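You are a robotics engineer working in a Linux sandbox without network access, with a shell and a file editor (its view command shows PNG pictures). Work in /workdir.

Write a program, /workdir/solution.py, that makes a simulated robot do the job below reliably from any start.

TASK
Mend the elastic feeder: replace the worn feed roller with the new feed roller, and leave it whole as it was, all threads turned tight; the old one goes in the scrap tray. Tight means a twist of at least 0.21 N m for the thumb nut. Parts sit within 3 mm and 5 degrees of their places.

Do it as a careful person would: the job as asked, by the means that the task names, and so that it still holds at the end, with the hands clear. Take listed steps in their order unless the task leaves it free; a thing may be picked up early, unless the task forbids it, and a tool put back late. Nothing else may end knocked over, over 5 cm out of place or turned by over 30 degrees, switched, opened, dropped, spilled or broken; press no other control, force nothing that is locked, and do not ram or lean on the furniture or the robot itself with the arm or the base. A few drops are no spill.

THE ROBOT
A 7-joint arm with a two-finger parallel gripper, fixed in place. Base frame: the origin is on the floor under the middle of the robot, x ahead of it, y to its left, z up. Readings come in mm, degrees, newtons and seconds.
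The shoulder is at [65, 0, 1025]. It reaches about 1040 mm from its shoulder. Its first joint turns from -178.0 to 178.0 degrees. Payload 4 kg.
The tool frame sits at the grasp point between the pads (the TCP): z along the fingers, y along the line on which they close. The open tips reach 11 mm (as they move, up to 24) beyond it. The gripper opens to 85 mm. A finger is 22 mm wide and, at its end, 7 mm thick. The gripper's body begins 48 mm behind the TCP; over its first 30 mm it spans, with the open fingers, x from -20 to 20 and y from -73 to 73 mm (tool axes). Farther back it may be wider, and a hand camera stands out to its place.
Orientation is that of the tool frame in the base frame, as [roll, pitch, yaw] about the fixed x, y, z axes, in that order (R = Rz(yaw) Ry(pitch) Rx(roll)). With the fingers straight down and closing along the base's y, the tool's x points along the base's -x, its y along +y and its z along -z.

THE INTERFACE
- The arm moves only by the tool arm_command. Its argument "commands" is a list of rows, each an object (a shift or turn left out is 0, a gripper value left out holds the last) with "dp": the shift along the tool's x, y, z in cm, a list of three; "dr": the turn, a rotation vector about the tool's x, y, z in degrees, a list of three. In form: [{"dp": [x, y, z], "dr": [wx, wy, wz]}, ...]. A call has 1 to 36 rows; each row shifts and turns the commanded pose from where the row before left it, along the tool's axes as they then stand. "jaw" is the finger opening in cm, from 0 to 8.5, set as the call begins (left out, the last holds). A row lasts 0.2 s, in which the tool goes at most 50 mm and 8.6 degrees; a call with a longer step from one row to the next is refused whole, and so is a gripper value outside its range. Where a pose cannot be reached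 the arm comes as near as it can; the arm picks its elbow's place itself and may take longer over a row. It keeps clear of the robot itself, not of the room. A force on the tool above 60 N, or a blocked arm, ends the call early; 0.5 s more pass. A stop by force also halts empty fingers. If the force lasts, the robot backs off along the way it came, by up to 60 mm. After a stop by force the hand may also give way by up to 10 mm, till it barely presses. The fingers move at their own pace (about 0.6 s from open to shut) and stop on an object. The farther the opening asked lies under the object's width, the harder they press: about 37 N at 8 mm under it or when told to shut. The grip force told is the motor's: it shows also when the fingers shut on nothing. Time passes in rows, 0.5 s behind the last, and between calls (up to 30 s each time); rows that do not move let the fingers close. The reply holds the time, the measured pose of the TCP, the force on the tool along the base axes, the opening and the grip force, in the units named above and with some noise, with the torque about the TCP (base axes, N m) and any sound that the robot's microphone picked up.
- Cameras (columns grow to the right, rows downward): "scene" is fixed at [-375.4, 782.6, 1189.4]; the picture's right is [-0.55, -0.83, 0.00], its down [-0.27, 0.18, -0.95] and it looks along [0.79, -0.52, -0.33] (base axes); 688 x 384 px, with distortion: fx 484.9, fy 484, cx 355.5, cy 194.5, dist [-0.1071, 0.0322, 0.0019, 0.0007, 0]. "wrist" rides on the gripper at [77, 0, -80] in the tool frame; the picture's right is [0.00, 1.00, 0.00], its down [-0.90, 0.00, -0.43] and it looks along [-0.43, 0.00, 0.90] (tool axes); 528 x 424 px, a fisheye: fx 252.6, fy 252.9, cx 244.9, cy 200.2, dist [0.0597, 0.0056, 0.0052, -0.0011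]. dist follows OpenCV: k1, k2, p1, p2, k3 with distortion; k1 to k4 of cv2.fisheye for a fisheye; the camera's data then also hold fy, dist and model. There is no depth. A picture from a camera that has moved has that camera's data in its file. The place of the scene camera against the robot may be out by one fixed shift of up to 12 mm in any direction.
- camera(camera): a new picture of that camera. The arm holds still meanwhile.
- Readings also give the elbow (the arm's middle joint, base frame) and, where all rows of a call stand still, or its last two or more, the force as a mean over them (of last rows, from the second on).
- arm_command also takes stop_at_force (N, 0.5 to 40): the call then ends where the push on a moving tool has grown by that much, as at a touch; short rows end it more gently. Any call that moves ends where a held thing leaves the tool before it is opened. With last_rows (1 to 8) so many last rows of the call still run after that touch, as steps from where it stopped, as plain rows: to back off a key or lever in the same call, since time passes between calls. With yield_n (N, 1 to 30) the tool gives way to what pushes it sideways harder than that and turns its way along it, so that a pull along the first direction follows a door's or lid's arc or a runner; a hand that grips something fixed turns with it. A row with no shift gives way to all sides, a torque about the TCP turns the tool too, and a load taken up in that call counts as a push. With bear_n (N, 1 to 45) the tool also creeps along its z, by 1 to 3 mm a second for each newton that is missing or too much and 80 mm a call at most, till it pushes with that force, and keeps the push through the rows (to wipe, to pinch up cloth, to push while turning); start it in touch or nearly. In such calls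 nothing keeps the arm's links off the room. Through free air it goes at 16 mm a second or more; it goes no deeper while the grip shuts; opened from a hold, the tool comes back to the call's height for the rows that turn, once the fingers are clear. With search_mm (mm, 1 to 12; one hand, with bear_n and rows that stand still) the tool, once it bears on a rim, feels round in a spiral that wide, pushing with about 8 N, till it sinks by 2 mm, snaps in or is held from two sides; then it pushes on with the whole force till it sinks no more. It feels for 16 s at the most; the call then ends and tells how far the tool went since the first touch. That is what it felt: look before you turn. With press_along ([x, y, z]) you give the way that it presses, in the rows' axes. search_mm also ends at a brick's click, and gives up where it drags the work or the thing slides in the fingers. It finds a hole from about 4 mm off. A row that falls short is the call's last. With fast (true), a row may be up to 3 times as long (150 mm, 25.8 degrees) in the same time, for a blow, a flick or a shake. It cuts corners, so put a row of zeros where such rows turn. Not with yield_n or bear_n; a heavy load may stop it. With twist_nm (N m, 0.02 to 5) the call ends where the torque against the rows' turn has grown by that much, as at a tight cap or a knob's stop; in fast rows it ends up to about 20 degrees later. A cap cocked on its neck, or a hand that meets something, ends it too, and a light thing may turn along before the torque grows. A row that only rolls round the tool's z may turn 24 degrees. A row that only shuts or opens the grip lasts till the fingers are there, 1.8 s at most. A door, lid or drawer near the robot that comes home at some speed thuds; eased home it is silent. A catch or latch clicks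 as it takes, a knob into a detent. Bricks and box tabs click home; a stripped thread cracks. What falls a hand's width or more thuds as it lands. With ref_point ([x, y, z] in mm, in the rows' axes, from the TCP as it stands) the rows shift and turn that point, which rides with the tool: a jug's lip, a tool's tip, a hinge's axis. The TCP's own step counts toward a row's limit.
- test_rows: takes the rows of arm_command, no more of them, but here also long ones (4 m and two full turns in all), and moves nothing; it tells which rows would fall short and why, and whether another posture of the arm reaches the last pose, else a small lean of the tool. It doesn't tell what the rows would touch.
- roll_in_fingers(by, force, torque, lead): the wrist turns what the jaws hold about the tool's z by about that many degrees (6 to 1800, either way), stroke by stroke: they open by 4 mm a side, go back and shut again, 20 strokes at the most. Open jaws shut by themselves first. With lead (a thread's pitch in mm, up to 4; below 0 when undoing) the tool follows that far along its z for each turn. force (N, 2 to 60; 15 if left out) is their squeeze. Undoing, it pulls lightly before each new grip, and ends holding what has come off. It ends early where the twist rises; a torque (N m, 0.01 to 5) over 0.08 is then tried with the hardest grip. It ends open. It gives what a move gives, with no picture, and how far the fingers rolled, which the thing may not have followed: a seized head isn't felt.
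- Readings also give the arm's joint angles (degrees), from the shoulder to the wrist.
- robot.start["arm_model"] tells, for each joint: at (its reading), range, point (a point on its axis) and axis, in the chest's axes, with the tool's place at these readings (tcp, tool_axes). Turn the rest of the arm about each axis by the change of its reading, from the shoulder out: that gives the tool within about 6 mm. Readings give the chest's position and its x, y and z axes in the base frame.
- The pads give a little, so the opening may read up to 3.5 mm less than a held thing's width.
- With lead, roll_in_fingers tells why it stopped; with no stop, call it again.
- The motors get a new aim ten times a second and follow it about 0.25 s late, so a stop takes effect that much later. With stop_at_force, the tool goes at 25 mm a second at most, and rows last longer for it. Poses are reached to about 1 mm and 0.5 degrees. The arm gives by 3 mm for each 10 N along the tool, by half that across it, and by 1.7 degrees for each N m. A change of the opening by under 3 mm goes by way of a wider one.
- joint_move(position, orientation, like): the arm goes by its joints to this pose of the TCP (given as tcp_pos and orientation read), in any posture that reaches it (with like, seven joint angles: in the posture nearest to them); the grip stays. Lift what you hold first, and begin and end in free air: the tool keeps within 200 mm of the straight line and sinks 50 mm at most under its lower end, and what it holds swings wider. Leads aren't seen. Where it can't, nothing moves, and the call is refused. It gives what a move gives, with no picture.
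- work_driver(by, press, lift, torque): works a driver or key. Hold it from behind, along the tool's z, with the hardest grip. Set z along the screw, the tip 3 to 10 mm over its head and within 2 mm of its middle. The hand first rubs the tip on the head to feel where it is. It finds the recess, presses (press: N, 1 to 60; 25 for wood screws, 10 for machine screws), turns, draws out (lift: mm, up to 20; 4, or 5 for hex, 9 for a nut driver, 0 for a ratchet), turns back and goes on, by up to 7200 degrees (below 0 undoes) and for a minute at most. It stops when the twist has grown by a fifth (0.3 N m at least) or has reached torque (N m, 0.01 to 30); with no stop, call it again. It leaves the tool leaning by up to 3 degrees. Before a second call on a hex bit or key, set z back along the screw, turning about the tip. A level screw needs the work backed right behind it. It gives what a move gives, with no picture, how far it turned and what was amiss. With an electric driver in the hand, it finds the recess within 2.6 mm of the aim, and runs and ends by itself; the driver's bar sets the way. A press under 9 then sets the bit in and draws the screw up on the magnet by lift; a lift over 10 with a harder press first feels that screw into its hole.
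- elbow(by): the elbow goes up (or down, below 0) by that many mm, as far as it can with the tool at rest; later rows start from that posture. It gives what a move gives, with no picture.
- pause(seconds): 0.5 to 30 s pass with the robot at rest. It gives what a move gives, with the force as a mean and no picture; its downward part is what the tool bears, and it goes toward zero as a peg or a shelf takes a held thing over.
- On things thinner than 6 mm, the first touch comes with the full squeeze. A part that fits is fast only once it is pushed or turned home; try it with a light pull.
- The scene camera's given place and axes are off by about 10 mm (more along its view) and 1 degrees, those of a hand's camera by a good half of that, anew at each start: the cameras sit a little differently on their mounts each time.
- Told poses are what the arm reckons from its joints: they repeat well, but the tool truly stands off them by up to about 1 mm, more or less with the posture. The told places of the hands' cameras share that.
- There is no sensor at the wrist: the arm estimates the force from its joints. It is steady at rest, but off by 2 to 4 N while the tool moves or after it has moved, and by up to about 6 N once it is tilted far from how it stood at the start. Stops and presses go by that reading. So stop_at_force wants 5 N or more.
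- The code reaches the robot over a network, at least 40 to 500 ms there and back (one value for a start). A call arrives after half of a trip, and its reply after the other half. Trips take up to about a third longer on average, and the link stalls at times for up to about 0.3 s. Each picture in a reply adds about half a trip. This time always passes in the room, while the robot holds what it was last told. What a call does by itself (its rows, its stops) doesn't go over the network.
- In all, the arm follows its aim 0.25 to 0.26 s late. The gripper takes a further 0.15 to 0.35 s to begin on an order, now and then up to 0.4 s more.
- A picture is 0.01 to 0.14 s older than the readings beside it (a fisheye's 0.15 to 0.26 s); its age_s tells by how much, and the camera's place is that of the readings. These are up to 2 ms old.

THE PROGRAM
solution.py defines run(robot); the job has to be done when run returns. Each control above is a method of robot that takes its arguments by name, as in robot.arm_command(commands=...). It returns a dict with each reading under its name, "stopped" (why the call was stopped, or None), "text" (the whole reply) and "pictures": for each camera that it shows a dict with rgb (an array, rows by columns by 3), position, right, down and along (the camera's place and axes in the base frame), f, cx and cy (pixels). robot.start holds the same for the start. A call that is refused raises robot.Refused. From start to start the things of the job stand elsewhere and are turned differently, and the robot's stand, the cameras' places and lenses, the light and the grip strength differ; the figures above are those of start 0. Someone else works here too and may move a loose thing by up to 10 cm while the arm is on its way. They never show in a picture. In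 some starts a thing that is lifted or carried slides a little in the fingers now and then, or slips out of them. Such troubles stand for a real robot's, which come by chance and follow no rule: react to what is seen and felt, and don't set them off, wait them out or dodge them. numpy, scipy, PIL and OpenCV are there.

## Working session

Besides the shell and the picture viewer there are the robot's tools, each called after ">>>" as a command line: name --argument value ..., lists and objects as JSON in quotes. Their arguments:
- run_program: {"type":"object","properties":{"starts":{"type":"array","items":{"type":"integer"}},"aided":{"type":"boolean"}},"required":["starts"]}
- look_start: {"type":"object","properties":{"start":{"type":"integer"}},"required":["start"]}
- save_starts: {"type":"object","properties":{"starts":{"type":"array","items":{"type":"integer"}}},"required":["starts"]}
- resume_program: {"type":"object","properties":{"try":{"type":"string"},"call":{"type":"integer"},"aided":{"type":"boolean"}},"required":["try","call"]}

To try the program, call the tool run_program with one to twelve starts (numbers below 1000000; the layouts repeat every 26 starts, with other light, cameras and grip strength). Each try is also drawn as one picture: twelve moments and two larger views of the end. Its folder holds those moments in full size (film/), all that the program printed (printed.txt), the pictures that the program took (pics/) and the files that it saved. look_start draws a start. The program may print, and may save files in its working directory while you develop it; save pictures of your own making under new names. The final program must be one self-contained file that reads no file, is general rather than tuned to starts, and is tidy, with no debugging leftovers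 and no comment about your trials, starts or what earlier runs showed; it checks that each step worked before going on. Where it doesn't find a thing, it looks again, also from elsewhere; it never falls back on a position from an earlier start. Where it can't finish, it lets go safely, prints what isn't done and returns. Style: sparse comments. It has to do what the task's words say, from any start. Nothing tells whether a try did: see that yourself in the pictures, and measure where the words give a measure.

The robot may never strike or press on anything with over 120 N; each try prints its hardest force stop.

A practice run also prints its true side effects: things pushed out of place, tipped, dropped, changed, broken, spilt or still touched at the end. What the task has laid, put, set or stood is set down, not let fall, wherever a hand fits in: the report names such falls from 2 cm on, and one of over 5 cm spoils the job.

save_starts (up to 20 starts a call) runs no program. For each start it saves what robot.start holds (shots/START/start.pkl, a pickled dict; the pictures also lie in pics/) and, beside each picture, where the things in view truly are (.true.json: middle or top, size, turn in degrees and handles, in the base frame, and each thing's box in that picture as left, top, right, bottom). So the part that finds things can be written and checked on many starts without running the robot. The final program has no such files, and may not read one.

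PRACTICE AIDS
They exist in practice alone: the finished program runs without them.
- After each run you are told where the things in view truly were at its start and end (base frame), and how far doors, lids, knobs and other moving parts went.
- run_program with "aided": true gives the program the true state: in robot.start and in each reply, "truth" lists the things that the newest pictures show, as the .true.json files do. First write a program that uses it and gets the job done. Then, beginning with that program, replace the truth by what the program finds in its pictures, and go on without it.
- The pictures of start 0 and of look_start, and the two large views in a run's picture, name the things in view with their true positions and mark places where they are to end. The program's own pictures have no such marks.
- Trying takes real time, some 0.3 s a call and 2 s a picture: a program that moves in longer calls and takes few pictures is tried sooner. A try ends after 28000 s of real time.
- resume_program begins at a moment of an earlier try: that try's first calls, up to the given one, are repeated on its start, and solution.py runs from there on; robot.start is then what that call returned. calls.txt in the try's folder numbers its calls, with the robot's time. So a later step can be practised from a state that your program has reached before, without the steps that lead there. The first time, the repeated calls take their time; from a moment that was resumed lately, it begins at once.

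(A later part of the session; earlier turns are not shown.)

```bash
cd /workdir; cat src/c_feeder.py src/d_bench.py
```

```text
# ---------------------------------------------------------------- the feeder

class Part:
    """On its shaft a part is rise above its seat; off it, rise is None and place is its pose.

    A round one that lies tipped by tilt, toward the x of its place, has the place that it would have if righted.
    """

    def __init__(self, name, kind, seat=None, rise=0.0):
        self.name, self.kind, self.seat, self.rise = name, kind, seat, rise
        self.place, self.tilt, self.laid, self.hand_yaw, self.fell = None, 0.0, None, None, False

    @property
    def seated(self):
        return self.rise == 0


class Feeder:
    """Its frame has x along the plates and the origin on the bench, under the middle of the base."""

    def __init__(self):
        self.pose = None
        self.wheel = Part('hand wheel', WHEEL, pose((-20.5, 0, 81)))
        self.nuts = [Part('thumb nut', NUT, pose((u, 0, 81))) for u in (-78, 78)]
        self.top = Part('top plate', TOP_PLATE, pose((0, 0, 73)))
        self.gears = [Part('gear', GEAR, upright((u, 0, 58), yaw)) for u, yaw in ((-20.5, 0), (20.5, 7.5))]
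        self.bearing = Part('bearing plate', BEARING_PLATE, pose((0, 0, 50)))
        self.worn = Part('worn feed roller', WORN_ROLLER, pose((-20.5, 0, 16)))
        self.new = Part('new feed roller', NEW_ROLLER, pose((-20.5, 0, 16)), None)
        self.stack = [self.wheel, *self.nuts, self.top, *self.gears, self.bearing]
        self.parts = [*self.stack, self.worn, self.new]

    def items(self):
        fixed = [(BASE, np.eye(4)), (PINCH_ROLLER, pose((20.5, 0, 16)))]
        return fixed + [(part.kind, part.seat) for part in self.parts if part.seated]

    def bodies(self, at, without=None):
        return [(at, SHAFTS)] + [(at @ seat, kind.solids) for kind, seat in self.items() if seat is not without]

    def place_of(self, part):
        return part.place if part.rise is None else self.pose @ part.seat @ pose(UP * part.rise)

    def record(self, part, place):
        kind, tilt = part.kind, tilt_of(place)
        part.rise, part.tilt = None, tilt if tilt > (12 if kind.round else 4) else 0.0
        if tilt > 1.5 and (kind.round or not part.tilt):
            axis, half = place[:3, 2] * np.sign(place[2, 2]), UP * kind.height / 2
            yaw = np.degrees(np.arctan2(axis[1], axis[0])) if kind.round else yaw_of(place)
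            place = upright(apply(place, half) - half, yaw)
        height = place[2, 3] - self.pose[2, 3]
        part.place = raised(place, -height) if height < 3 and not part.tilt else place
        if part.seat is not None and not part.tilt:
            offset = inv(self.pose @ part.seat) @ place
            if norm(offset[:2, 3]) < 2.5 and (kind.round or abs(wrap(yaw_of(offset), 180)) < 3):
                part.rise = offset[2, 3] if offset[2, 3] > 2.5 else 0.0

    def shelves(self, point=None):
        """The heights of the bench, the base and the plates; with a point, of those under it."""
        u, v, _ = (0, 0, 0) if point is None else np.abs(apply(inv(self.pose), point))
        return [0.0] + [seat[2, 3] + kind.height for kind, seat in self.items()
                        if not kind.round and u < kind.length / 2 and v < kind.width / 2]

    def ramps(self):
        """Poses of a plate that leans on the base's edge, or from the base on what stands on it."""
        upper = (26, 58) if self.bearing.seated else (20, 46)
        for (v, z), rolls in (((56, 16), (20, 30, 42)), (upper, (45, 57, 70))):
            for side in (0, 180):
                for roll in rolls:
                    yield self.pose @ pose(turn=UP * side) @ pose((0, v, z), (-roll, 0, 0)) @ pose((0, 15, 0))

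    def edges(self, view, at, bodies=()):
        items, found = self.items(), []
        for kind, seat in items:
            if kind is not GEAR:
                others = [(at @ s, k.solids) for k, s in items if s is not seat]
                edges = view.edges_of(kind, at @ seat, [(at, SHAFTS), *others, *bodies])[0]
                edges[:, 0] += seat[:3, 3]
                found.append(edges)
        return np.concatenate(found)

    def fit(self, view, at, bodies=(), rise=0.01):
        """The pose near the one given that fits the picture best, and how well it fits (0 to 1)."""
        for reaches in ((6, 4, 3), (2, 1.5, 1.5)):
            edges = self.edges(view, at, bodies)
            if len(edges) < 30:
                return at, 0.0
            x, found = fit_edges([(view, edges)], lambda x: [(view.camera, at @ upright(x[:3], x[3]))],
                                 [4, 4, rise, 2], reaches)
            at = at @ upright(x[:3], x[3])
        return at, agreement(edges, found)

    def search(self, view, centre, span, yaws, bodies=(), rise=0.01):
        items = self.items()
        plates = [seat[2, 3] for kind, seat in items if not kind.round and kind is not BASE]
        showing = [(kind, seat) for kind, seat in items if kind is BASE or seat[2, 3] >= max(plates, default=0)]
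        return best_of(self.fit(view, at, bodies, rise) for at in matches(view, showing, pose(centre), span, yaws, bodies))


def agreement(edges, found):
    """The share found of the lengthwise or of the crosswise edges, whichever is less."""
    weights = edges[:, 1, :2] ** 2
    return (found @ weights / np.maximum(weights.sum(0), 15)).min()


# ---------------------------------------------------------------- room on the bench
# Room is reckoned in discs about the tool: (x, y, radius, height over the bench).

LEANS = (35, -55)       # the hand's lean before and after a quarter turn of a part; its camera goes down first
LEANING_HAND = [(-220, 0, 50, 80), (-280, 0, 50, 115), (-160, 0, 50, 45), (-100, 0, 50, 25), (-45, 0, 65, 25),
                (60, 0, 55, 25), (125, 0, 45, 25), (170, 0, 50, 115)]
UPPER_HAND = [(0, 0, 55, 115), (0, -56, 24, 115), (0, 56, 24, 115), (80, 0, 32, 115)]
SLANT = 22.0            # the hand's lean away from something tall
SLANTED_HAND = [(100, 0, 32, 25), (45, 0, 55, 115), (45, -56, 24, 115), (45, 56, 24, 115), (0, -36, 16, 25), (0, 36, 16, 25)]


def hand_discs(width):
    discs = [(0, 0, 50, 80), (40, 0, 24, 45), (80, 0, 32, 80)]
    for s in (-1, 1):
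        discs += [(0, s * (width / 2 + 10), 13, 5), (0, s * (width / 2 + 20), 16, 25), (0, s * 56, 24, 45)]
    return discs


def part_discs(kind, height=0):
    if kind.round:
        return [(0, 0, kind.width / 2, height)]
    r = kind.width / 4
    return [(x, y, r + 2, height) for x in np.linspace(r - kind.length / 2, kind.length / 2 - r, 8) for y in (-r, r)]


def extent(kind, place, extra=0.0):
    return place, kind.length / 2 + extra, kind.width / 2 + extra, kind.height


def depth_in(cells):
    """How deep each cell lies in the region, in cells; below zero outside it."""
    return ndimage.distance_transform_edt(cells) - ndimage.distance_transform_edt(~cells) + 0.5 - cells


def broad(cells, radius):
    """What is left of a region without its parts narrower than the radius, with a margin."""
    return ndimage.distance_transform_edt(ndimage.distance_transform_edt(cells) <= radius) < radius + 4


def hull(cells):
    outline = cv2.convexHull(np.argwhere(cells)[:, ::-1].astype(np.int32))
    return cv2.fillConvexPoly(np.zeros(cells.shape, np.uint8), outline, 1) > 0


def beyond_near_edge(grid, mat):
    """The cells on the robot's side of the longest straight edge of the mat that faces it."""
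    ways = [heading(angle) for angle in np.arange(0, 360, 0.5)]
    depths = ((way, np.sort(grid[mat] @ way)) for way in ways)
    way, depth = max(depths, key=lambda entry: (entry[1] < entry[1][5] + 12).sum() * (SHOULDER @ entry[0] < entry[1][0]))
    return grid @ way < depth[5] + 15


class Bench:
    """The space over the bench counts as free where a camera has seen the mat through it; higher up, only over the mat."""
    STEP, SPAN = 5.0, 800.0

    def __init__(self, centre, views):
        self.level = centre[2]
        self.grid = ground_grid(centre, self.SPAN, self.STEP) + UP * self.level
        self.radius = norm((self.grid - SHOULDER)[..., :2], axis=2)
        self.free = {height: np.zeros(self.radius.shape, bool) for height in (0, 5, 25, 45, 80)}
        for view in views:
            mat = colour_mask(cv2.GaussianBlur(view.rgb, (0, 0), 1.3), 'mat').astype(np.uint8)
            mat, below = cv2.morphologyEx(mat, cv2.MORPH_OPEN, np.ones((3, 3))), False
            for height, free in self.free.items():
                points = self.grid + UP * height
                clear = cv2.remap(mat, view.project(points).astype(np.float32), None, cv2.INTER_NEAREST) > 0
                clear[clear] = view.sees(points[clear])
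                free |= clear | below
                below = free
        labels, _ = ndimage.label(ndimage.binary_opening(self.free[0]))
        mat = labels == np.bincount(labels[labels > 0], minlength=2)[1:].argmax() + 1
        mat, aisle = hull(mat), beyond_near_edge(self.grid, mat)
        self.inside = depth_in(mat) * self.STEP
        flat = ~broad(~self.free[0] & ~aisle, 38 / self.STEP)    # small patches are prints on the mat
        self.printed = ~self.free[0] & flat
        self.free[115] = self.free[0].copy()
        for height, free in self.free.items():
            free |= aisle
            free |= flat & ~broad(~free, 38 / self.STEP)
        self.free[0] &= mat

    def read(self, chart, points):
        cells = (points - self.grid[0, 0])[..., :2].reshape(-1, 2) / self.STEP
        return ndimage.map_coordinates(chart, cells.T, order=1, mode='nearest').reshape(points.shape[:-1])

    def inset(self, points):
        """How far the points lie inside the mat's outline."""
        return self.read(self.inside, points)

    def under(self, place, length, width):
        local = apply(inv(place), self.grid)
        return (np.abs(local[..., 0]) < length) & (np.abs(local[..., 1]) < width)

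    def mark(self, thing, free):
        place, length, width, top = thing
        cells = self.under(place, length, width)
        self.printed[cells] = False
        for height, layer in self.free.items():
            if free or height < top:
                layer[cells & ((self.inside > 0) | (height > 0))] = free
        self.free[115] |= depth_in(self.free[80]) * self.STEP > 70

    def room(self, things):
        """For each height the distance to the nearest obstacle, these things included."""
        taken = [(self.under(place, length, width), top) for place, length, width, top in things]
        return {height: depth_in(free & ~np.any([cells for cells, top in taken if top > height], 0)) * self.STEP
                for height, free in self.free.items()}

    def margins(self, room, points, yaw, discs):
        return np.array([self.read(room[height], points + heading(yaw) * x + heading(yaw + 90) * y) - radius
                         for x, y, radius, height in discs])

    def crowding(self, room, points, yaw, discs):
        """A cost, like a detour in mm, for discs that come close to obstacles."""
        margins = self.margins(room, points, yaw, discs) - [[8 * (disc[3] >= 80)] for disc in discs]
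        return np.maximum(16 - margins.min(0), 0) ** 2 + 300 * np.maximum(4 - margins, 0).sum(0)

    def spot(self, kind, things, feeder, yaw, leans=()):
        """A free place for a part and the hand round it, a hand's width from the feeder and turned about as given."""
        room, near = self.room(things), feeder[:3, 3]
        cells = (room[0] > 10) & (self.radius > 300) & (self.radius < REACH - 8)
        points = self.grid[cells]
        if not len(points):
            raise Failed('there is no room on the bench')
        way = self.read(room[115], np.linspace(near, points, 8)).min(0)
        apart = -depth_in(self.under(*extent(BASE, feeder)[:3]))[cells] * self.STEP - kind.width / 2
        cost = (norm(points - near, axis=1) + 3 * np.maximum(70 - apart, 0) + 200 * (way < 115)
                + 4 * np.maximum(80 - self.inside[cells], 0))
        if kind.round:
            cost += 150 * (depth_in(self.printed)[cells] * self.STEP > -kind.width / 2)
        discs = [*hand_discs(kind.width), *part_discs(kind), *part_discs(kind, 115), *(LEANING_HAND if leans else [])]
        options = []
        for turn in range(-180, 180, 15):
            total = (cost + 0.3 * abs(turn) + self.crowding(room, points, yaw + turn, discs)
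                     + 1e5 * (np.abs(wrap(yaw + turn - azimuth(points))) > 140))
            for lean in leans:
                wrist = apply(upright(UP * 30, yaw + turn) @ pose(turn=(0, lean, 0)), UP * HAND_LENGTH) + points
                span = norm(wrist - SHOULDER, axis=1)
                total += 1e5 * ((span < 340) | (span > ARM_LENGTH - 35))
            options.append((upright(points[total.argmin()], yaw + turn), -total.min()))
        return best_of(options)[0]

    def passable(self, way, discs):
        room = self.room([])
        return all(self.margins(room, tool[None, :3, 3], yaw_of(tool), UPPER_HAND + discs).min() > 0 for tool in way)

    def open_near(self, point, yaw):
        """The nearest point over which the hand has room at carrying height."""
        points = point + ground_grid((0, 0), 140, 10).reshape(-1, 3)
        margins = self.margins(self.room([]), points, yaw, UPPER_HAND).min(0)
        return points[np.argmin(norm(points - point, axis=1) + 20 * np.maximum(3 - margins, 0))]
```

```bash
cd /workdir; cat src/e_arm.py src/f_setup.py
```

```text
# ---------------------------------------------------------------- the arm

STILL = {'dp': [0, 0, 0], 'dr': [0, 0, 0]}


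def leant(tool, angle):
    """The tool with its fingers turned outward, away from the robot."""
    place = tool[:3, 3]
    return pose(place, np.cross(heading(azimuth(place)), UP) * angle) @ pose(-place) @ tool


def within_reach(tool):
    """The tool, leaning as far as it takes to reach its place."""
    for angle in sorted(np.arange(-20, 40, 0.5), key=abs):
        if 255 < norm(apply(leant(tool, angle), -UP * HAND_LENGTH) - SHOULDER) < ARM_LENGTH - 6:
            return leant(tool, angle)
    raise Failed('a place is out of reach')


def hand(place, yaw, lean=0.0):
    """The tool with the fingers down."""
    return within_reach(leant(upright(place, yaw) @ DOWN, lean))


def lean_and_yaw(tool):
    axis = np.cross(tool[:3, 2], UP)
    lean = axis * np.degrees(np.arctan2(norm(axis), -tool[2, 2])) / (norm(axis) + 1e-12)
    return lean, yaw_of(pose(turn=-lean) @ tool)


def within_wrist(place, yaw, limit):
    """The yaw, or the nearest one that is no farther than the limit from straight outward."""
    return azimuth(place) + np.clip(wrap(yaw - azimuth(place)), -limit, limit)


def tool_pose(reply):
    return pose(reply['tcp_pos'], Rotation.from_euler('xyz', reply['orientation'], degrees=True).as_rotvec(degrees=True))


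def camera_pose(picture):
    axes = np.array([picture['right'], picture['down'], picture['along']]).T
    return pose(picture['position'], Rotation.from_matrix(axes).as_rotvec(degrees=True))


class Arm:
    """Keeps track of the commanded pose (aim), on which all rows build, and of the least width of what it holds."""

    def __init__(self, robot):
        self.robot, self.holding = robot, None
        self.note(robot.start, True)
        self.mount = inv(self.tool) @ camera_pose(robot.start['pictures']['wrist'])

    def note(self, reply, anew=False):
        self.reply, self.tool, self.width = reply, tool_pose(reply), reply['gripper_width']
        self.stopped, self.wrist = reply.get('stopped') or '', reply['joint angles'][6]
        anew = anew or any(words in reply.get('text', '') for words in ('now the measured one', 'out of reach'))
        lost = self.holding is not None and self.width < self.holding
        if anew or lost:
            self.aim = self.tool
        if lost:
            self.holding = None
            raise Mishap('it slipped from the fingers')
        if 'left the tool' in self.stopped:
            raise Mishap('it slid in the fingers')
        return anew

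    def look(self):
        picture = self.robot.camera(camera='wrist')['pictures']['wrist']
        return View(picture, self.tool @ self.mount, self.tool, self.width)

    def way(self, target, step):
        """Poses from the aim to the target, turning the way round that the last joint allows."""
        (lean, yaw), (end_lean, end_yaw) = lean_and_yaw(self.aim), lean_and_yaw(target)
        start, end = self.aim[:3, 3], target[:3, 3]
        sweep = azimuth(end) - azimuth(start)
        swing = wrap(end_yaw - yaw - sweep + self.wrist) - self.wrist + sweep
        count = int(np.ceil(max(norm(end - start) / step, (abs(swing) + norm(end_lean - lean)) / 8.4, 1)))
        return [pose(start + t * (end - start), lean + t * (end_lean - lean)) @ pose(turn=UP * (yaw + t * swing)) @ DOWN
                for t in np.linspace(0, 1, count + 1)]

    def go(self, target, step=40.0, wait=0, rest=0, **options):
        """Straight to the target; tells whether the rows ran to their end."""
        way = self.way(target, step)
        moves = [inv(a) @ b for a, b in zip(way, way[1:])]
        rows = [{'dp': (m[:3, 3] / 10).tolist(), 'dr': turn_of(m).tolist()} for m in moves]
        rows, line = [STILL] * wait + rows + [STILL] * rest, target[:3, 3] - way[0][:3, 3]
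        for first in range(0, len(rows), 36):
            if self.note(self.robot.arm_command(commands=rows[first:first + 36], **options)):
                return False
            if self.stopped:
                share = np.clip((self.tool - way[0])[:3, 3] @ line / max(line @ line, 1e-6), 0, 1)
                self.aim = way[round(share * len(moves))].copy()
                self.aim[:3, 3] = way[0][:3, 3] + share * line
                return False
        self.aim = target
        return True

    def move(self, target, rest=2, **options):
        """Through free air, making sure that the tool arrives."""
        for _ in range(3):
            self.go(target, rest=rest, **options)
            error = inv(target) @ self.tool
            if norm(error[:3, 3]) < 1.4 and norm(turn_of(error)) < 0.7:
                return
            if norm(self.reply['wrist_force']) > 25 or 'force' in self.stopped:
                raise Blocked('the arm met something')
            self.aim = self.tool
        if norm(error[:3, 3]) > 5:
            raise Mishap('the arm did not get to its place')

    def swing(self, to, lean):
        """By the joints, round the shoulder at its height, to a pose from which the camera looks over the bench."""
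        start = azimuth(self.tool[:3, 3])
        for angle in np.linspace(start, to, int(abs(to - start) / 75) + 2)[1:]:
            target = hand(SHOULDER + heading(angle) * 400, angle, lean)
            turn = Rotation.from_matrix(target[:3, :3]).as_euler('xyz', degrees=True)
            try:
                self.note(self.robot.joint_move(position=target[:3, 3].tolist(), orientation=turn.tolist(),
                                                like=[float(angle), 15, 0, 85, 0, 65, 0]))
                self.aim = target
            except self.robot.Refused:
                self.go(target, stop_at_force=15)
        self.move(target)

    def lift_elbow(self):
        self.note(self.robot.elbow(by=250))

    def jaws(self, opening):
        self.holding = None
        self.note(self.robot.arm_command(commands=[STILL], jaw=opening / 10))

    def grip(self, width, least=None):
        self.jaws(0 if least else width - 9)
        if not (least or width - 4) < self.width < width + 4:
            raise Missed('the fingers did not close on it')
        self.holding = least or self.width - 4

    def roll(self, angle, advance=0.0, **options):
        """Rolls about the fingers and goes along them, after a wait for the jaws."""
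        count = int(np.ceil(abs(angle) / 23.9))
        rows = [STILL] * 3 + [{'dp': [0, 0, advance / count / 10], 'dr': [0, 0, angle / count]}] * count
        self.aim = self.aim @ pose(UP * advance, UP * angle)
        reply = self.robot.arm_command(commands=rows, **options)
        self.note(reply, bool(reply['stopped']))

    def feel_down(self):
        """Feels round for the way in, then pushes down as far as it goes."""
        down = (-self.aim[2, :3]).tolist()
        self.note(self.robot.arm_command(commands=[STILL] * 2, bear_n=6, search_mm=4, press_along=down), True)

    def tighten(self, torque, lead):
        self.note(self.robot.roll_in_fingers(by=720, force=15, torque=torque, lead=lead), True)
        return 'rose to the torque' in self.stopped


# ---------------------------------------------------------------- getting to know the bench

USUAL_BENCH = 700.0     # only where the search for the bench's height begins
SWEEPS = (((-28, 0, 28), 14), ((-40, -13, 13, 40), 0), ((-75, -50, 50, 75), 7))     # directions and the hand's lean
BESIDE_WHEEL = 32.0     # along the top plate, where the fingers have room


def mat_azimuth(start):
    """The direction of the mat's near part, from the first pictures."""
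    views = [View(picture, camera_pose(picture), tool_pose(start) if name == 'wrist' else None)
             for name, picture in start['pictures'].items()]
    grid = ground_grid(SHOULDER, 750, 10) + UP * USUAL_BENCH
    mat = np.any([colour_mask(cv2.GaussianBlur(view.sample(view.project(grid)), (0, 0), 1), 'mat') for view in views], 0)
    mat &= norm((grid - SHOULDER)[..., :2], axis=2) < 750
    densest = grid.reshape(-1, 3)[ndimage.gaussian_filter(mat * 1.0, 10).argmax()]
    return azimuth(grid[mat & (norm(grid - densest, axis=2) < 450)].mean(0)) if mat.any() else 0.0


def survey(arm, middle, turns, lean):
    """Wide views about a direction, from the height of the shoulder; with less lean they show what is nearer."""
    if arm.aim[2, 3] < SHOULDER[2] - 10:
        arm.move(hand(np.r_[arm.aim[:2, 3], SHOULDER[2]], yaw_of(arm.aim)), rest=0)
    for turn in turns:
        arm.swing(float(np.clip(wrap(middle + turn), -170, 170)), lean)
        yield arm.look()


def sight_feeder(feeder, view, level):
    """Looks for the hand wheel, then for the whole feeder round it."""
    wheel = feeder.wheel.seat[2, 3]
    found = sightings(view, WHEEL, pose(np.r_[view.camera[:2, 3], level + wheel]), 480)
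    places = [place[:3, 3] - UP * wheel for place, quality in sorted(found, key=lambda s: -s[1])[:2] if quality > 0.3]
    return best_of(feeder.search(view, place, 30, np.arange(0, 360, 4), rise=10) for place in places)


def find_feeder(arm, feeder, middle):
    """Sets the feeder's rough pose and gives the wide views taken."""
    side = np.sign(azimuth(arm.tool[:3, 3]) - middle) or 1
    views = []
    for turns, lean in (((30, 0, -30), 14), *SWEEPS[1:], ((105, 140), 14), ((-105, -140), 14)):
        new = list(survey(arm, middle, side * np.array(turns), lean))
        views += new
        for change in (0, -40, 40, -80, 80):
            for view in reversed(new):
                feeder.pose, quality = sight_feeder(feeder, view, USUAL_BENCH + change)
                if quality > 0.48:
                    return views
    raise Failed('the feeder is not to be seen')


def along_feeder(feeder):
    """The turn from the feeder's yaw to that of a hand which closes across the plates."""
    return 180 * (abs(wrap(yaw_of(feeder.pose) - azimuth(feeder.pose[:3, 3]))) > 90)


def fit_mount(arm, feeder, views, seen, rise=0.01):
    """Fits the camera's place on the hand and the feeder's pose to the views; gives the middle view's quality."""
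    mount, start = arm.mount, feeder.pose
    corners = np.array([(u, v, z) for u in (-90, 90) for v, z in ((-56, 16), (56, 16), (0, 96))], float)
    targets = [view.project(apply(at, corners)) for view, at in zip(views, seen)]
    spread = np.array([8, 8, 8, 1, 1, 1, 20, 20, rise, 4])

    def model(x):
        return [(view.tool @ mount @ pose(x[:3], x[3:6]), start @ upright(x[6:9], x[9])) for view in views]

    def misfit(x):
        pixels = [view.project(apply(at, corners), camera) for view, (camera, at) in zip(views, model(x))]
        return np.r_[np.clip(np.ravel(pixels) - np.ravel(targets), -60, 60), x / spread]

    x = least_squares(misfit, np.zeros(10), loss='soft_l1', x_scale=spread).x
    for reaches in ((5, 4, 3), (2, 2, 1.5)):
        shots = []
        for view, (camera, at) in zip(views, model(x)):
            view.camera = camera
            shots.append((view, feeder.edges(view, at)))
        x, found = fit_edges(shots, model, spread, reaches, x)
    arm.mount, feeder.pose = mount @ pose(x[:3], x[3:6]), start @ upright(x[6:9], x[9])
    for view in views:
        view.camera = view.tool @ arm.mount
    shares = np.split(found, np.cumsum([len(edges) for _, edges in shots]))
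    return np.median([agreement(edges, share) for (_, edges), share in zip(shots, shares)])


def close_views(arm, feeder):
    """Views of the feeder from several sides, and where it seems to be in each."""
    views, seen = [], []
    arm.move(hand(np.r_[feeder.pose[:2, 3], SHOULDER[2]], yaw_of(feeder.pose) + along_feeder(feeder)), rest=0)
    for back, aside, height, turn in ((40, 0, 230, 0), (0, 0, 165, -75), (20, 70, 190, 0), (20, -70, 190, 0), (0, 0, 165, 75)):
        facing = upright(feeder.pose[:3, 3], yaw_of(feeder.pose) + along_feeder(feeder) + turn)
        arm.move(hand(apply(facing, np.array([-back, aside, height])), yaw_of(facing)), rest=3)
        view = arm.look()
        at, quality = feeder.search(view, feeder.pose[:3, 3], 30, yaw_of(feeder.pose) + np.arange(-6, 7, 2), rise=10)
        if quality < 0.45:
            at, quality = sight_feeder(feeder, view, feeder.pose[2, 3])
            views, seen = ([], []) if quality > 0.45 else (views, seen)
        if quality > 0.45:
            feeder.pose = at
            views.append(view)
            seen.append(at)
    return views, seen


def calibrate(arm, feeder):
    """Measures the camera's mount, the feeder's pose and, by a touch on the top plate, the bench's height."""
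    for _ in range(3):
        views, seen = close_views(arm, feeder)
        if len(views) < 4 or fit_mount(arm, feeder, views, seen, rise=15) < 0.42:
            continue
        plate = feeder.top.seat[2, 3] + TOP_PLATE.height + finger_reach(0)
        touch = hand(apply(feeder.pose, np.array([BESIDE_WHEEL, 0, plate])), yaw_of(feeder.pose) + along_feeder(feeder))
        arm.move(raised(touch, 55))
        if feeder.fit(arm.look(), feeder.pose)[1] < 0.42:
            arm.move(raised(touch, 80))
            continue
        reached = arm.go(raised(touch, -30), step=2.5, stop_at_force=6)
        error = arm.tool[2, 3] - touch[2, 3] + 0.4
        arm.move(raised(touch, 55 + max(error, 0)))
        if not reached and abs(error) < 25:
            arm.mount, feeder.pose = pose(-UP * error) @ arm.mount, raised(feeder.pose, error)
            for view in views:
                view.camera = view.tool @ arm.mount
            fit_mount(arm, feeder, views, [feeder.pose] * len(views))
            return views
    raise Failed('the feeder cannot be measured')
```

```bash
cd /workdir; head -c 29000 src/g_job.py
```

```text
# ---------------------------------------------------------------- the job

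CLEAR = 118.0           # over the bench: the underside of what passes over the feeder
HIGH = 325.0            # over the bench: the tool, where the way is not known to be free
LEAD, STROKE = 1.25, 344.0
NUT_FREE = 8.0          # a nut rests this far above its seat before the thread takes
NUT_TORQUE = 0.35
DRAG = 20.0             # how far the feeder lags behind the aim when it is slid
ASKEW = 12.0            # the tilt reckoned for a part in a makeshift grip
TRIES = 16


class Job:
    def __init__(self, robot):
        self.robot, self.arm, self.feeder = robot, Arm(robot), Feeder()
        self.tray = Part('scrap tray', TRAY, rise=None)
        self.bench = self.held = self.grasp = self.across = None
        self.pulled, self.wary, self.mishaps = np.zeros(3), False, []

    # -- moving about

    def work_yaw(self):
        return yaw_of(self.feeder.pose) + self.across

    def carry_level(self):
        hanging = self.held.kind.depth + 40 * bool(self.held.tilt) if self.held else finger_reach(0)
        return self.bench.level + CLEAR + hanging

    def rise(self, **options):
        way = self.carry_level() - self.arm.aim[2, 3]
        return way < 1 or self.arm.go(within_reach(raised(self.arm.aim, way)), **options)

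    def travel(self, point, yaw, above=0.0, **options):
        """To carrying height over the point; high over everything where the way is not known to be free."""
        arm = self.arm
        self.rise()
        target, here = hand(np.r_[point[:2], self.carry_level() + above], yaw), arm.aim
        if gap(here[:3, 3], point) > 15 or abs(wrap(yaw - yaw_of(here))) > 10:
            level = max(here[2, 3], target[2, 3])
            load = [(x + self.grasp[0, 3], *rest) for x, *rest in part_discs(self.held.kind, 115)] if self.held else []
            if not self.bench.passable(arm.way(target, 40), load):
                level = max(level, self.bench.level + HIGH)
            for end in (here, target):
                if level > end[2, 3] + 10:
                    arm.move(hand(np.r_[end[:2, 3], level], yaw_of(end)), rest=0)
            if not self.bench.passable([target], []):
                options['stop_at_force'] = 15
        arm.move(target, **options)

    def loose(self, *without):
        """The things that are known to lie about."""
        return [part for part in (*self.feeder.parts, self.tray)
                if part.rise is None and part.place is not None and part not in without]

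    def obstacles(self, without=None):
        return [extent(BASE, self.feeder.pose), (self.feeder.pose, 95, 26, 101),
                *(extent(part.kind, part.place, 12 * (part in (self.tray, self.feeder.new))) for part in self.loose(without))]

    def tools_at(self, kind):
        """Where the tool was at the mishaps of this kind in the present step."""
        return [tool for error, tool in self.mishaps if isinstance(error, kind)]

    def hand_yaws(self, part):
        """Yaws for the hand at the part, first those with room and near that at which it was put down."""
        place = self.feeder.place_of(part)
        any_way = part.kind not in (TOP_PLATE, BEARING_PLATE) and not 15 < part.tilt < 165
        outward, yaw = azimuth(place[:3, 3]), self.work_yaw()
        if part.rise is None:
            yaw = outward + wrap(yaw - outward, 15) if part.hand_yaw is None else part.hand_yaw
        if part.kind is GEAR:
            yaw += wrap(yaw_of(place) - yaw, GEAR.pitch)
        if part.rise is not None:
            return [yaw]
        turns = np.arange(-180, 180, 15)
        if not any_way:
            yaw, turns = yaw + wrap(yaw_of(place) - yaw, 180), np.array([0, 180])
        in_tray = part is self.tray or self.is_scrapped(part)
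        lift = max(place[2, 3] - self.bench.level, 0)
        room = self.bench.room([(*thing, top - lift) for *thing, top in self.obstacles(part)])
        discs = [disc for disc in hand_discs(part.kind.width) if disc[3] > 40 or not in_tray]
        return sorted((yaw + turn for turn in turns if abs(wrap(yaw + turn - outward)) < 160),
                      key=lambda to: self.bench.crowding(room, place[None, :3, 3], to, discs)[0] + 2 * abs(to - yaw))

    # -- looking

    def in_hand(self):
        return [(self.arm.tool @ self.grasp, self.held.kind.solids)] if self.held else []

    def see_grasp(self, view):
        """Measures how the part sits in the fingers, where it may have slid or tipped."""
        kind = self.held.kind
        usual = view.tool @ pose(UP * kind.depth) @ DOWN
        firsts = [usual, *matches(view, [(kind, np.eye(4))], usual, 12, [-5, 0, 5] if kind is GEAR else [0], count=2)]
        firsts = [usual @ pose(apply(inv(usual), first[:3, 3]), (0, tip, 0))
                  for first in firsts for tip in ([0] if kind.round else [-5, 0, 5])]
        (place, quality), *other = (best_of(refine([view], shape, usual, IN_FINGERS, first) for first in firsts)
                                    for shape in ([kind, kind.inverted()] if kind.hub else [kind]))
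        if best_of(other)[1] > max(0.85 * quality, 0.33):
            self.held.tilt = 180.0
            raise Mishap('it is upside down')
        if quality > 0.33:
            top = pose(UP * kind.height)
            offset = inv(usual @ top) @ place @ top
            if tilt_of(offset) < 1.5:
                offset = upright(offset[:3, 3], yaw_of(offset))
            self.grasp = inv(view.tool) @ usual @ top @ offset @ inv(top)

    def look(self):
        view = self.arm.look()
        if self.held and not self.held.tilt:
            self.see_grasp(view)
        return view

    def vantages(self, point, yaw, **options):
        for aside, above in ((0, 0), (0, 80), (-95, 40), (95, 40)):
            over = self.bench.open_near(point + heading(yaw + 90) * aside, yaw)
            self.travel(over, within_wrist(over, yaw, 165), above, **options)
            yield self.look()

    def track(self, view):
        feeder, bodies = self.feeder, self.in_hand()
        at, quality = feeder.fit(view, feeder.pose, bodies)
        if quality < 0.55 or gap(at[:3, 3], feeder.pose[:3, 3]) > 2.5:
            yaws = yaw_of(feeder.pose) + np.arange(-48, 49, 3)
            at, quality = best_of([(at, quality), feeder.search(view, feeder.pose[:3, 3], 135, yaws, bodies)])
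        if quality > 0.44:
            feeder.pose = at
        return quality > 0.44

    def watch_feeder(self, along=0.0, aside=0.0):
        """Brings the hand over a point of the feeder and measures its pose anew."""
        for _ in range(4):
            before = self.feeder.pose
            point = apply(before, np.array([along, aside, 0]))
            if any(self.track(view) for view in self.vantages(point, self.work_yaw())):
                if gap(apply(self.feeder.pose, np.array([along, aside, 0])), point) < 10:
                    return
            elif not any(self.track(view) for sweep in SWEEPS for view in survey(self.arm, azimuth(point), *sweep)):
                break
        raise Failed('the feeder is lost from sight')

    def may_lie(self, part, place):
        """Whether this pose is over the bench and not that of another part."""
        top = apply(place, UP * part.kind.height)
        others = [apply(self.feeder.place_of(other), UP * other.kind.height) - top for other in self.feeder.parts
                  if other is not part and other.kind.round == part.kind.round and (other.place is not None or other.seated)]
        return (self.bench.inset(top) > -25 and apply(place, part.kind.corners)[:, 2].min() > self.bench.level - 7
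                and not any(norm(other[:2]) < 12 and abs(other[2]) < 7 for other in others))

    def bodies(self, part):
        return self.feeder.bodies(self.feeder.pose, part.seat) + self.in_hand()

    def recognise(self, view, part):
        """The part's pose, if the view shows it about where it is expected."""
        expected, bodies = self.feeder.place_of(part), self.bodies(part)
        place, quality = best_of(sightings(view, part.kind, expected, 14, 6, bodies) if part.rise is None
                                 else [refine([view], part.kind, expected, ON_SHAFT, bodies=bodies)])
        return place if quality > 0.42 else None

    def examine(self, part, views, point):
        """The pose, tipped any way, in which the views together show the part near the point, or None."""
        kind, feeder, bodies, found = part.kind, self.feeder, self.bodies(part), []
        planes = [(pose(np.r_[point[:2], self.bench.level + z]), 160, 90) for z in (0, 14, 28)]
        if gap(point, feeder.pose[:3, 3]) < 200:
            planes += [(raised(feeder.pose, z), 100, 90) for z in range(42, 103, 12)]
            planes += [] if kind.round else [(ramp, 40, 9) for ramp in feeder.ramps()]
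        for plane, span, swing in planes:
            firsts = [place for view in views if view.faces(plane)
                      for place, quality in sightings(view, kind, plane, span, swing, bodies) if quality > 0.15]
            fits = [refine(views, kind, first, TIPPED, bodies=bodies) for first in firsts]
            found += [fit for fit in fits if self.may_lie(part, fit[0])]
            if best_of(found)[1] > 0.6:
                break
        return next(chain(ranked(found, 0.45), self.seek_tumbled(part, views, point, 160, 0.46)), None)

    def seek(self, part, views):
        """The places on the bench at which the part shows in these wide views, the likeliest first."""
        kind, bodies = part.kind, self.bodies(part)
        places = [place for view in views
                  for place, quality in sightings(view, kind, pose(np.r_[view.camera[:2, 3], self.bench.level]), 500, 90, bodies, 5)
                  if quality > 0.3 and self.may_lie(part, place)
                  and all(gap(place[:3, 3], other.place[:3, 3]) > 25 for other in self.loose(part) if other.kind.round)]
        yield from ranked([(place, sum(refine([view], kind, place, FLAT, bodies=bodies)[1] ** 2 for view in views))
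                           for place in places], 0.25)

    def seek_tumbled(self, part, views, point, span, least):
        """The poses near the point in which a round part that does not lie flat may be, the likeliest first."""
        kind, bodies, found = part.kind, self.bodies(part), []
        half = UP * kind.width / 2
        for shelf in self.feeder.shelves() if kind.round else []:
            middles = patches(views, kind, np.r_[point[:2], self.bench.level + shelf] + half, span, bodies, 8)
            found += [tumbled(views, kind, middle, bodies) for middle in middles
                      if self.bench.inset(middle) > -25 and shelf == max(self.feeder.shelves(middle))]
        yield from ranked([(place, quality) for place, quality in found if self.may_lie(part, place)
                           and all(gap(place[:3, 3], tool[:3, 3]) > 30 for tool in self.tools_at(Missed))], least)

    def find_near(self, part):
        """Brings the hand over the part and measures where it is, if that is near where it is thought to be."""
        feeder = self.feeder
        options = {} if self.held else {'jaw': (min(part.kind.width, 52) + 14) / 10}
        for _ in range(4):
            point, views = feeder.place_of(part)[:3, 3], []
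            for view in self.vantages(point, self.hand_yaws(part)[0], **options):
                views.append(view)
                if gap(point, feeder.pose[:3, 3]) < 120:
                    self.track(view)
                place = None if part.tilt or (self.wary and part.rise is None) else self.recognise(view, part)
                if place is not None:
                    break
            else:
                place = self.examine(part, views, point)
            if place is None:
                return False
            feeder.record(part, place)
            if gap(part.place[:3, 3], point) < (12 if len(views) == 1 else 100 if part.tilt else 45):
                return True
        return False

    def locate(self, part):
        if self.find_near(part):
            return
        point = self.feeder.place_of(part)[:3, 3]
        for sweep in SWEEPS:
            views = list(survey(self.arm, azimuth(point), *sweep))
            if any(self.track(view) for view in views) and part.rise is not None and self.find_near(part):
                return
            for guesses in (self.seek(part, views), self.seek_tumbled(part, views, point, 500, 0.35)):
                for guess in islice(guesses, 2):
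                    self.feeder.record(part, guess)
                    if self.find_near(part):
                        return
        raise Failed(f'the {part.name} is not to be found')

    # -- picking up and putting down

    def reach_down(self, tool):
        if not self.arm.go(tool, step=5, stop_at_force=10) and self.arm.tool[2, 3] > tool[2, 3] + 3:
            raise Blocked('something is in the way of the hand')

    def is_blocked(self, tool):
        return any(gap(tool[:3, 3], old[:3, 3]) < 12 and abs(wrap(yaw_of(tool) - yaw_of(old), 180)) < 20
                   and abs(tilt_of(tool) - tilt_of(old)) < 10 for old in self.tools_at(Blocked))

    def round_holds(self, part, depth):
        """Upright grips, and slanted ones for a part that lies beside something tall."""
        kind, point, yaws = part.kind, self.feeder.place_of(part)[:3, 3], self.hand_yaws(part)
        holds = [(hand(point + UP * depth, yaw), pose(UP * depth) @ DOWN) for yaw in yaws]
        if part.rise is not None or part.tilt:
            return holds
        crowding = partial(self.bench.crowding, self.bench.room(self.obstacles(part)), point[None], discs=SLANTED_HAND)
        grasp = DOWN @ pose(-UP * finger_reach(kind.width)) @ pose(turn=(0, -SLANT, 0)) @ pose(-UP * (kind.bite + 4))
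        slanted = [(within_reach(upright(point, yaw) @ inv(grasp)), grasp) for yaw in sorted(yaws, key=crowding)[:4]]
        tall = any(gap(old[:3, 3], point) < 12 and old[2, 3] > point[2] + 70 for old in self.tools_at(Blocked))
        return slanted + holds if tall else holds + slanted

    def plate_holds(self, plate, depth):
        """Grips across a loose plate, from its middle to its ends."""
        kind, place, yaw = plate.kind, plate.place, self.hand_yaws(plate)[0]
        offsets = (80, 60, 40, 20) if self.tools_at(Blocked) else (20, 40, 60, 80)
        for along in (0, *np.ravel([(-offset, offset) for offset in offsets])):
            sides = apply(place, np.array([(along, side * kind.width / 2, kind.height / 2) for side in (-1, 1)]))
            point = np.r_[sides.mean(0)[:2], max(sides[:, 2].min() - kind.height / 2, self.bench.level)]
            yield hand(point + UP * depth, yaw), pose(((place[:3, 3] - point) @ heading(yaw), 0, depth)) @ DOWN

    def holds(self, part):
        """Ways to grip the part, as the tool's pose and the part's pose in the tool; the best first, those blocked last."""
        kind = part.kind
        depth = min(kind.depth, kind.height / 2 - 3 + finger_reach(kind.width)) if part.tilt else kind.depth
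        holds = self.round_holds if kind.round or part.rise is not None else self.plate_holds
        return sorted(holds(part, depth), key=lambda hold: self.is_blocked(hold[0]))

    def roomy_hold(self, part, without=None):
        """The best grip, not yet found blocked, that has room for the fingers."""
        bodies = self.feeder.bodies(self.feeder.pose) + [(other.place, other.kind.solids) for other in self.loose(part, without)]
        return next((hold for hold in self.holds(part)
                     if not self.is_blocked(hold[0]) and admits(bodies, hold[0], part.kind.width + 14)), None)

    def gain_hold(self, part):
        """A grip for the part; None after a move that makes room for one."""
        hold = self.holds(part)[0] if part.rise is not None else self.roomy_hold(part)
        if hold is None:
            if not part.kind.round and gap(part.place[:3, 3], self.feeder.pose[:3, 3]) < 140:
                return self.shove(part)
            for other in self.loose(part, self.tray):
                if not (other.tilt or self.is_scrapped(other)) and self.roomy_hold(part, other) and self.roomy_hold(other):
                    self.locate(other)
                    self.pick(other, self.roomy_hold(other) or self.holds(other)[0])
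                    return self.park(other)
            hold = self.holds(part)[0]
        if part.tilt > ASKEW and abs(hold[1][0, 3]) > 30 and hold[0][2, 3] < self.bench.level + 45:
            return self.drag(part, hold[0])
        return hold

    def shove(self, plate):
        """Pushes a plate that lies against the feeder along it, with shut fingers, till one end stands out."""
        arm, frame, options = self.arm, self.feeder.pose, []
        crowding = partial(self.bench.crowding, self.bench.room(self.obstacles(plate)[2:]))
        for u, v, _ in apply(inv(frame) @ plate.place, np.array([(-95, 0, 4), (95, 0, 4)])):
            least, tips = (45, 18) if abs(v) < 58 else (70, 2)
            side, v = np.sign(u), np.copysign(max(abs(v), least), v)
            start, end, out = (apply(frame, np.array([x, v, tips + finger_reach(0)])) for x in (u + side * 28, side * 55, -side * 135))
            yaw, shoved = within_wrist(start, yaw_of(frame) + np.copysign(90, v), 165), plate.place[:3, 3] + 0.7 * (end - start)
            cost = (crowding(start[None], yaw, hand_discs(0)) + crowding(out[None], yaw_of(plate.place), hand_discs(plate.kind.width))
                    + 100 * max(80 - self.bench.inset(shoved), 0) ** 2 + 1e6 * self.is_blocked(hand(start, yaw))
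                    + 10 * max(gap(start, SHOULDER) - REACH, gap(out, SHOULDER) - REACH, 0) + abs(u))
            options.append(((start, end, yaw), -cost[0]))
        (start, end, yaw), self.wary = best_of(options)[0], True
        self.travel(start, yaw, jaw=0)
        self.reach_down(hand(start, yaw))
        arm.go(hand(end, yaw), step=5, stop_at_force=15)
        plate.place = pose((arm.aim[:3, 3] - start) * 0.7) @ plate.place
        arm.go(pose((start - end) * 0.2) @ arm.aim)
        self.rise()

    def drag(self, plate, tool):
        """Takes a plate that leans on the feeder by its end and draws it clear, so that it lies flat."""
        arm, kind, middle, across = self.arm, plate.kind, plate.place[:3, 3], tool[:3, 1]
        shifts = ground_grid((0, 0), 100, 10).reshape(-1, 3)
        shifts = shifts[shifts @ across * (across @ (middle - self.feeder.pose[:3, 3])) >= 0]
        crowding = self.bench.crowding(self.bench.room(self.obstacles(plate)), middle + shifts, yaw_of(tool),
                                       hand_discs(kind.width) + part_discs(kind))
        brink = np.maximum(70 - self.bench.inset(middle + shifts), 0)
        shift = shifts[np.argmin(norm(shifts, axis=1) + 0.02 * crowding + brink ** 2)]
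        self.travel(tool[:3, 3], yaw_of(tool), jaw=(kind.width + 14) / 10)
        self.reach_down(tool)
        arm.jaws(kind.width * np.cos(np.radians(plate.tilt)) - 2)
        arm.go(hand(tool[:3, 3] + shift + UP, yaw_of(tool)), step=5, stop_at_force=14)
        plate.place, self.wary = pose((arm.aim - tool)[:3, 3]) @ plate.place, True
        self.release(kind.width)

    def pick(self, part, hold):
        arm, kind, place, (tool, grasp) = self.arm, part.kind, self.feeder.place_of(part), hold
        on_feeder, leaning = len(self.feeder.shelves(place[:3, 3])) > 1, tilt_of(grasp) > 1
        by_its_end = not kind.round and abs(grasp[0, 3]) > 10
        high = within_reach(raised(tool, self.bench.level + HIGH - tool[2, 3]))
        if part.rise is not None and kind is NUT:
            self.unscrew(part)
        else:
            self.travel(tool[:3, 3], yaw_of(tool), leaning * (high[2, 3] - self.carry_level()), jaw=(kind.width + 14) / 10)
            if leaning:
                arm.move(high)
            self.reach_down(tool)
            if by_its_end or leaning:
                part.tilt = max(part.tilt, ASKEW)
            elif not (kind.round or on_feeder or self.wary) and self.recognise(arm.look(), part) is None:
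                raise Mishap('it has been moved')
            arm.grip(kind.width, 4 if part.tilt and not kind.round else None)
        self.held, self.grasp, part.rise, part.place = part, grasp, None, place
        if leaning:
            arm.go(high, step=15)
        if not (self.rise(step=5, stop_at_force=14) if on_feeder else self.rise(step=15)):
            raise Mishap('it does not come off')

    def tool_for(self, point, yaw):
        """The tool's pose that stands the held part on the point, turned to yaw."""
        return hand(point, yaw) @ DOWN @ inv(self.grasp)

    def lower(self, tool, force=5):
        """Straight down till something is touched; gives the height left to the tool pose given."""
        self.arm.go(raised(self.arm.aim, tool[2, 3] - 4 - self.arm.aim[2, 3]), step=2.5, stop_at_force=force)
        return self.arm.tool[2, 3] - tool[2, 3]

    def open_round(self, width):
        self.held = self.arm.holding = None
        self.arm.go(raised(self.arm.aim, 0.5), wait=4, jaw=(width + 14) / 10)

    def release(self, width):
        self.open_round(width)
        self.rise()

    def set_down(self, point, yaw):
        """Lowers the held part onto the point, as last seen in the fingers; False where something is in the way."""
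        arm, part = self.arm, self.held
        tool = self.tool_for(point, yaw + yaw_of(DOWN @ self.grasp))
        slack = part.kind.length / 2 * abs(np.sin(np.radians(part.tilt)))
        if tilt_of(tool) > 1 or gap(tool[:3, 3], arm.aim[:3, 3]) > 6:
            arm.move(hand(np.r_[tool[:2, 3], arm.aim[2, 3]], yaw), rest=0)
        if not arm.go(raised(tool, 10 + slack), step=5, stop_at_force=9) or self.lower(tool) > 7 + slack:
            self.rise()
            return False
        place = arm.tool @ self.grasp
        part.place, part.hand_yaw = upright(np.r_[place[:2, 3], point[2]], yaw_of(place)), yaw
        return True

    def quarter_turn(self, part, on_edge):
        """Takes a new grip on the part between the fingers and tips it over about the line on which they close."""
        arm, kind = self.arm, part.kind
        before, after = (kind.width / 2, kind.height / 2)[::1 if on_edge else -1]
        hold = DOWN @ pose((4 if on_edge else -4, 0, 4 - finger_reach(kind.width)))

        def tool(height, lean):
            return upright(part.place[:3, 3] + UP * height, part.hand_yaw) @ pose(turn=(0, lean, 0)) @ hold

        def lean(height, to):
            start = -np.degrees(np.arcsin(arm.aim[2, 0]))
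            for angle in np.linspace(start, to, int(abs(to - start) / 25) + 2)[1:]:
                arm.lift_elbow()
                arm.move(tool(height, angle), stop_at_force=20)

        self.open_round(kind.width)
        arm.go(raised(arm.aim, 5))
        lean(before + 6, LEANS[0])
        self.reach_down(tool(before + 0.5, LEANS[0]))
        arm.grip(kind.width)
        arm.go(tool(kind.width / 2 + 12, LEANS[0]), step=10)
        lean(kind.width / 2 + 12, LEANS[1])
        self.lower(tool(after, LEANS[1]))

    def topple(self, plate):
        """Lets go of a plate that stands on its long edge and tips it over with a finger."""
        self.open_round(plate.kind.width)
        self.arm.go(raised(self.arm.aim, self.bench.level + 38 + finger_reach(self.arm.width) - self.arm.aim[2, 3]), step=10)
        self.arm.go(self.arm.aim @ pose((0, 48, 0)), step=5, stop_at_force=10)

    def parking_spot(self, part, leans=()):
        near, yaw, things = self.feeder.pose, self.work_yaw(), self.obstacles(part)
        for plate in (self.feeder.top, self.feeder.bearing):
            if plate.seated and part.kind.round and not leans:
                kept = self.bench.spot(plate.kind, things, near, yaw)
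                things += [extent(plate.kind, kept), (kept, 14, 48, 8)]
        return self.bench.spot(part.kind, things, near, yaw, leans)

    def park(self, part):
        """Lays the held part on the bench, flat and the right way up."""
        turns = round(part.tilt / 90) if part.kind.round else 0
        if part.tilt and part.laid is not None and gap(part.laid[:3, 3], part.place[:3, 3]) < 40:
            self.bench.mark(extent(part.kind, part.laid, 10), False)    # it did not come to lie flat there
        for _ in range(3):
            spot = self.parking_spot(part, LEANS if turns else ())
            self.travel(spot[:3, 3], yaw_of(spot))
            self.look()
            if self.set_down(spot[:3, 3], yaw_of(spot)):
                part.tilt, part.laid = 0.0, spot
                for left in range(turns, 0, -1):
                    self.quarter_turn(part, left == 1)
                if not part.kind.round and self.arm.width < 30:
                    self.topple(part)
                return self.release(part.kind.width)
            self.bench.mark(extent(part.kind, spot, 15), False)
        raise Mishap('there is no free place for it')

    def is_parked(self, part):
        return part.rise is None and not part.tilt and part.place[2, 3] < self.bench.level + 6

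    def scrap(self, part):
        self.locate(self.tray)
        point, yaw = self.tray.place[:3, 3] + UP * 4, self.hand_yaws(self.tray)[0]
        self.travel(point, yaw)
        if not self.set_down(point, yaw):
            raise Mishap('it does not go down into the tray')
        self.release(part.kind.width)

    def is_scrapped(self, part):
        inner = np.array([TRAY.length, TRAY.width]) / 2 - 15
        return part.rise is None and (np.abs(apply(inv(self.tray.place), part.place[:3, 3])[:2]) < inner).all()

    def is_seen_scrapped(self, part):
        if self.is_scrapped(part):
            self.locate(self.tray)
        return self.is_scrapped(part)

    def detour(self, aside):
        """The cost of carrying a part to this side of the feeder, which is high near the bench's edge."""
        point = apply(self.feeder.pose, np.array([0, aside, 0]))
        return gap(point, self.arm.aim[:3, 3]) + 10 * max(70 - self.bench.inset(point), 0)

    def insert(self, part):
        arm, feeder, kind = self.arm, self.feeder, part.kind
        rest = NUT_FREE if kind is NUT else 0.0
        for _ in range(3):
            if kind.round:
                self.watch_feeder(part.seat[0, 3])
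            else:
                self.watch_feeder(0, min((-115, 115), key=self.detour))
                self.travel(feeder.pose[:3, 3], self.work_yaw())
                self.look()
            seat, yaw = feeder.pose @ part.seat, self.work_yaw() + yaw_of(DOWN @ self.grasp)
            tool = self.tool_for(seat[:3, 3] + UP * rest, yaw + (wrap(yaw_of(seat) - yaw, kind.pitch) if kind.pitch else 0))
            arm.move(raised(tool, CLEAR - 6 - part.seat[2, 3] - rest))
            left = self.lower(tool)
            for _ in range(2):
                if left > 4.5:
                    arm.feel_down()
                    left = arm.tool[2, 3] - tool[2, 3]
                    left = self.lower(tool) if left > 4.5 else left
            if left <= 4.5:
                part.rise = rest
                self.release(kind.width)
                return
            self.rise(step=5, stop_at_force=14)
        raise Mishap('it does not go on')

    # -- the nuts

    def reach_nut(self, nut, wrist):
        """Open fingers round the nut, with the last joint at this angle."""
        point = self.feeder.place_of(nut)[:3, 3]
        self.travel(point, self.work_yaw())
        self.arm.roll(self.arm.wrist - wrist)
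        self.arm.move(hand(np.r_[point[:2], self.arm.aim[2, 3]], yaw_of(self.arm.aim)), rest=0)
        self.reach_down(hand(point + UP * NUT.depth, yaw_of(self.arm.aim)))

    def unscrew(self, nut):
        """Ends holding the nut, just above its post."""
        arm, rise = self.arm, nut.rise
        self.reach_nut(nut, -STROKE / 2)
        for stroke in range(11):
            arm.roll(-STROKE, -LEAD * STROKE / 360, jaw=2.6 if stroke else 2.0)
            rise += LEAD * STROKE / 360
            nut.rise = min(rise, NUT_FREE)
            if rise > NUT_FREE:
                here = arm.aim
                arm.grip(NUT.width)
                if arm.go(raised(here, 12), step=2, stop_at_force=6):
                    return
                arm.go(here)
                arm.holding = None
            arm.roll(STROKE, jaw=3.8)
        raise Mishap('it does not come off its thread')

    def screw(self, nut):
        """Runs the nut down in long strokes and tightens it; tells whether the twist was reached."""
        arm = self.arm
        nut.rise = NUT_FREE if nut.rise > NUT_FREE - 2 else nut.rise
        self.reach_nut(nut, STROKE / 2)
        for _ in range(int(nut.rise * 360 / STROKE / LEAD)):
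            arm.roll(STROKE, LEAD * STROKE / 360, jaw=2.6, twist_nm=0.35)
            stopped = arm.stopped
            arm.roll(arm.wrist - STROKE / 2, jaw=3.8)
            if stopped:
                break
        tight = any(arm.tighten(NUT_TORQUE, LEAD) for _ in range(4)
```

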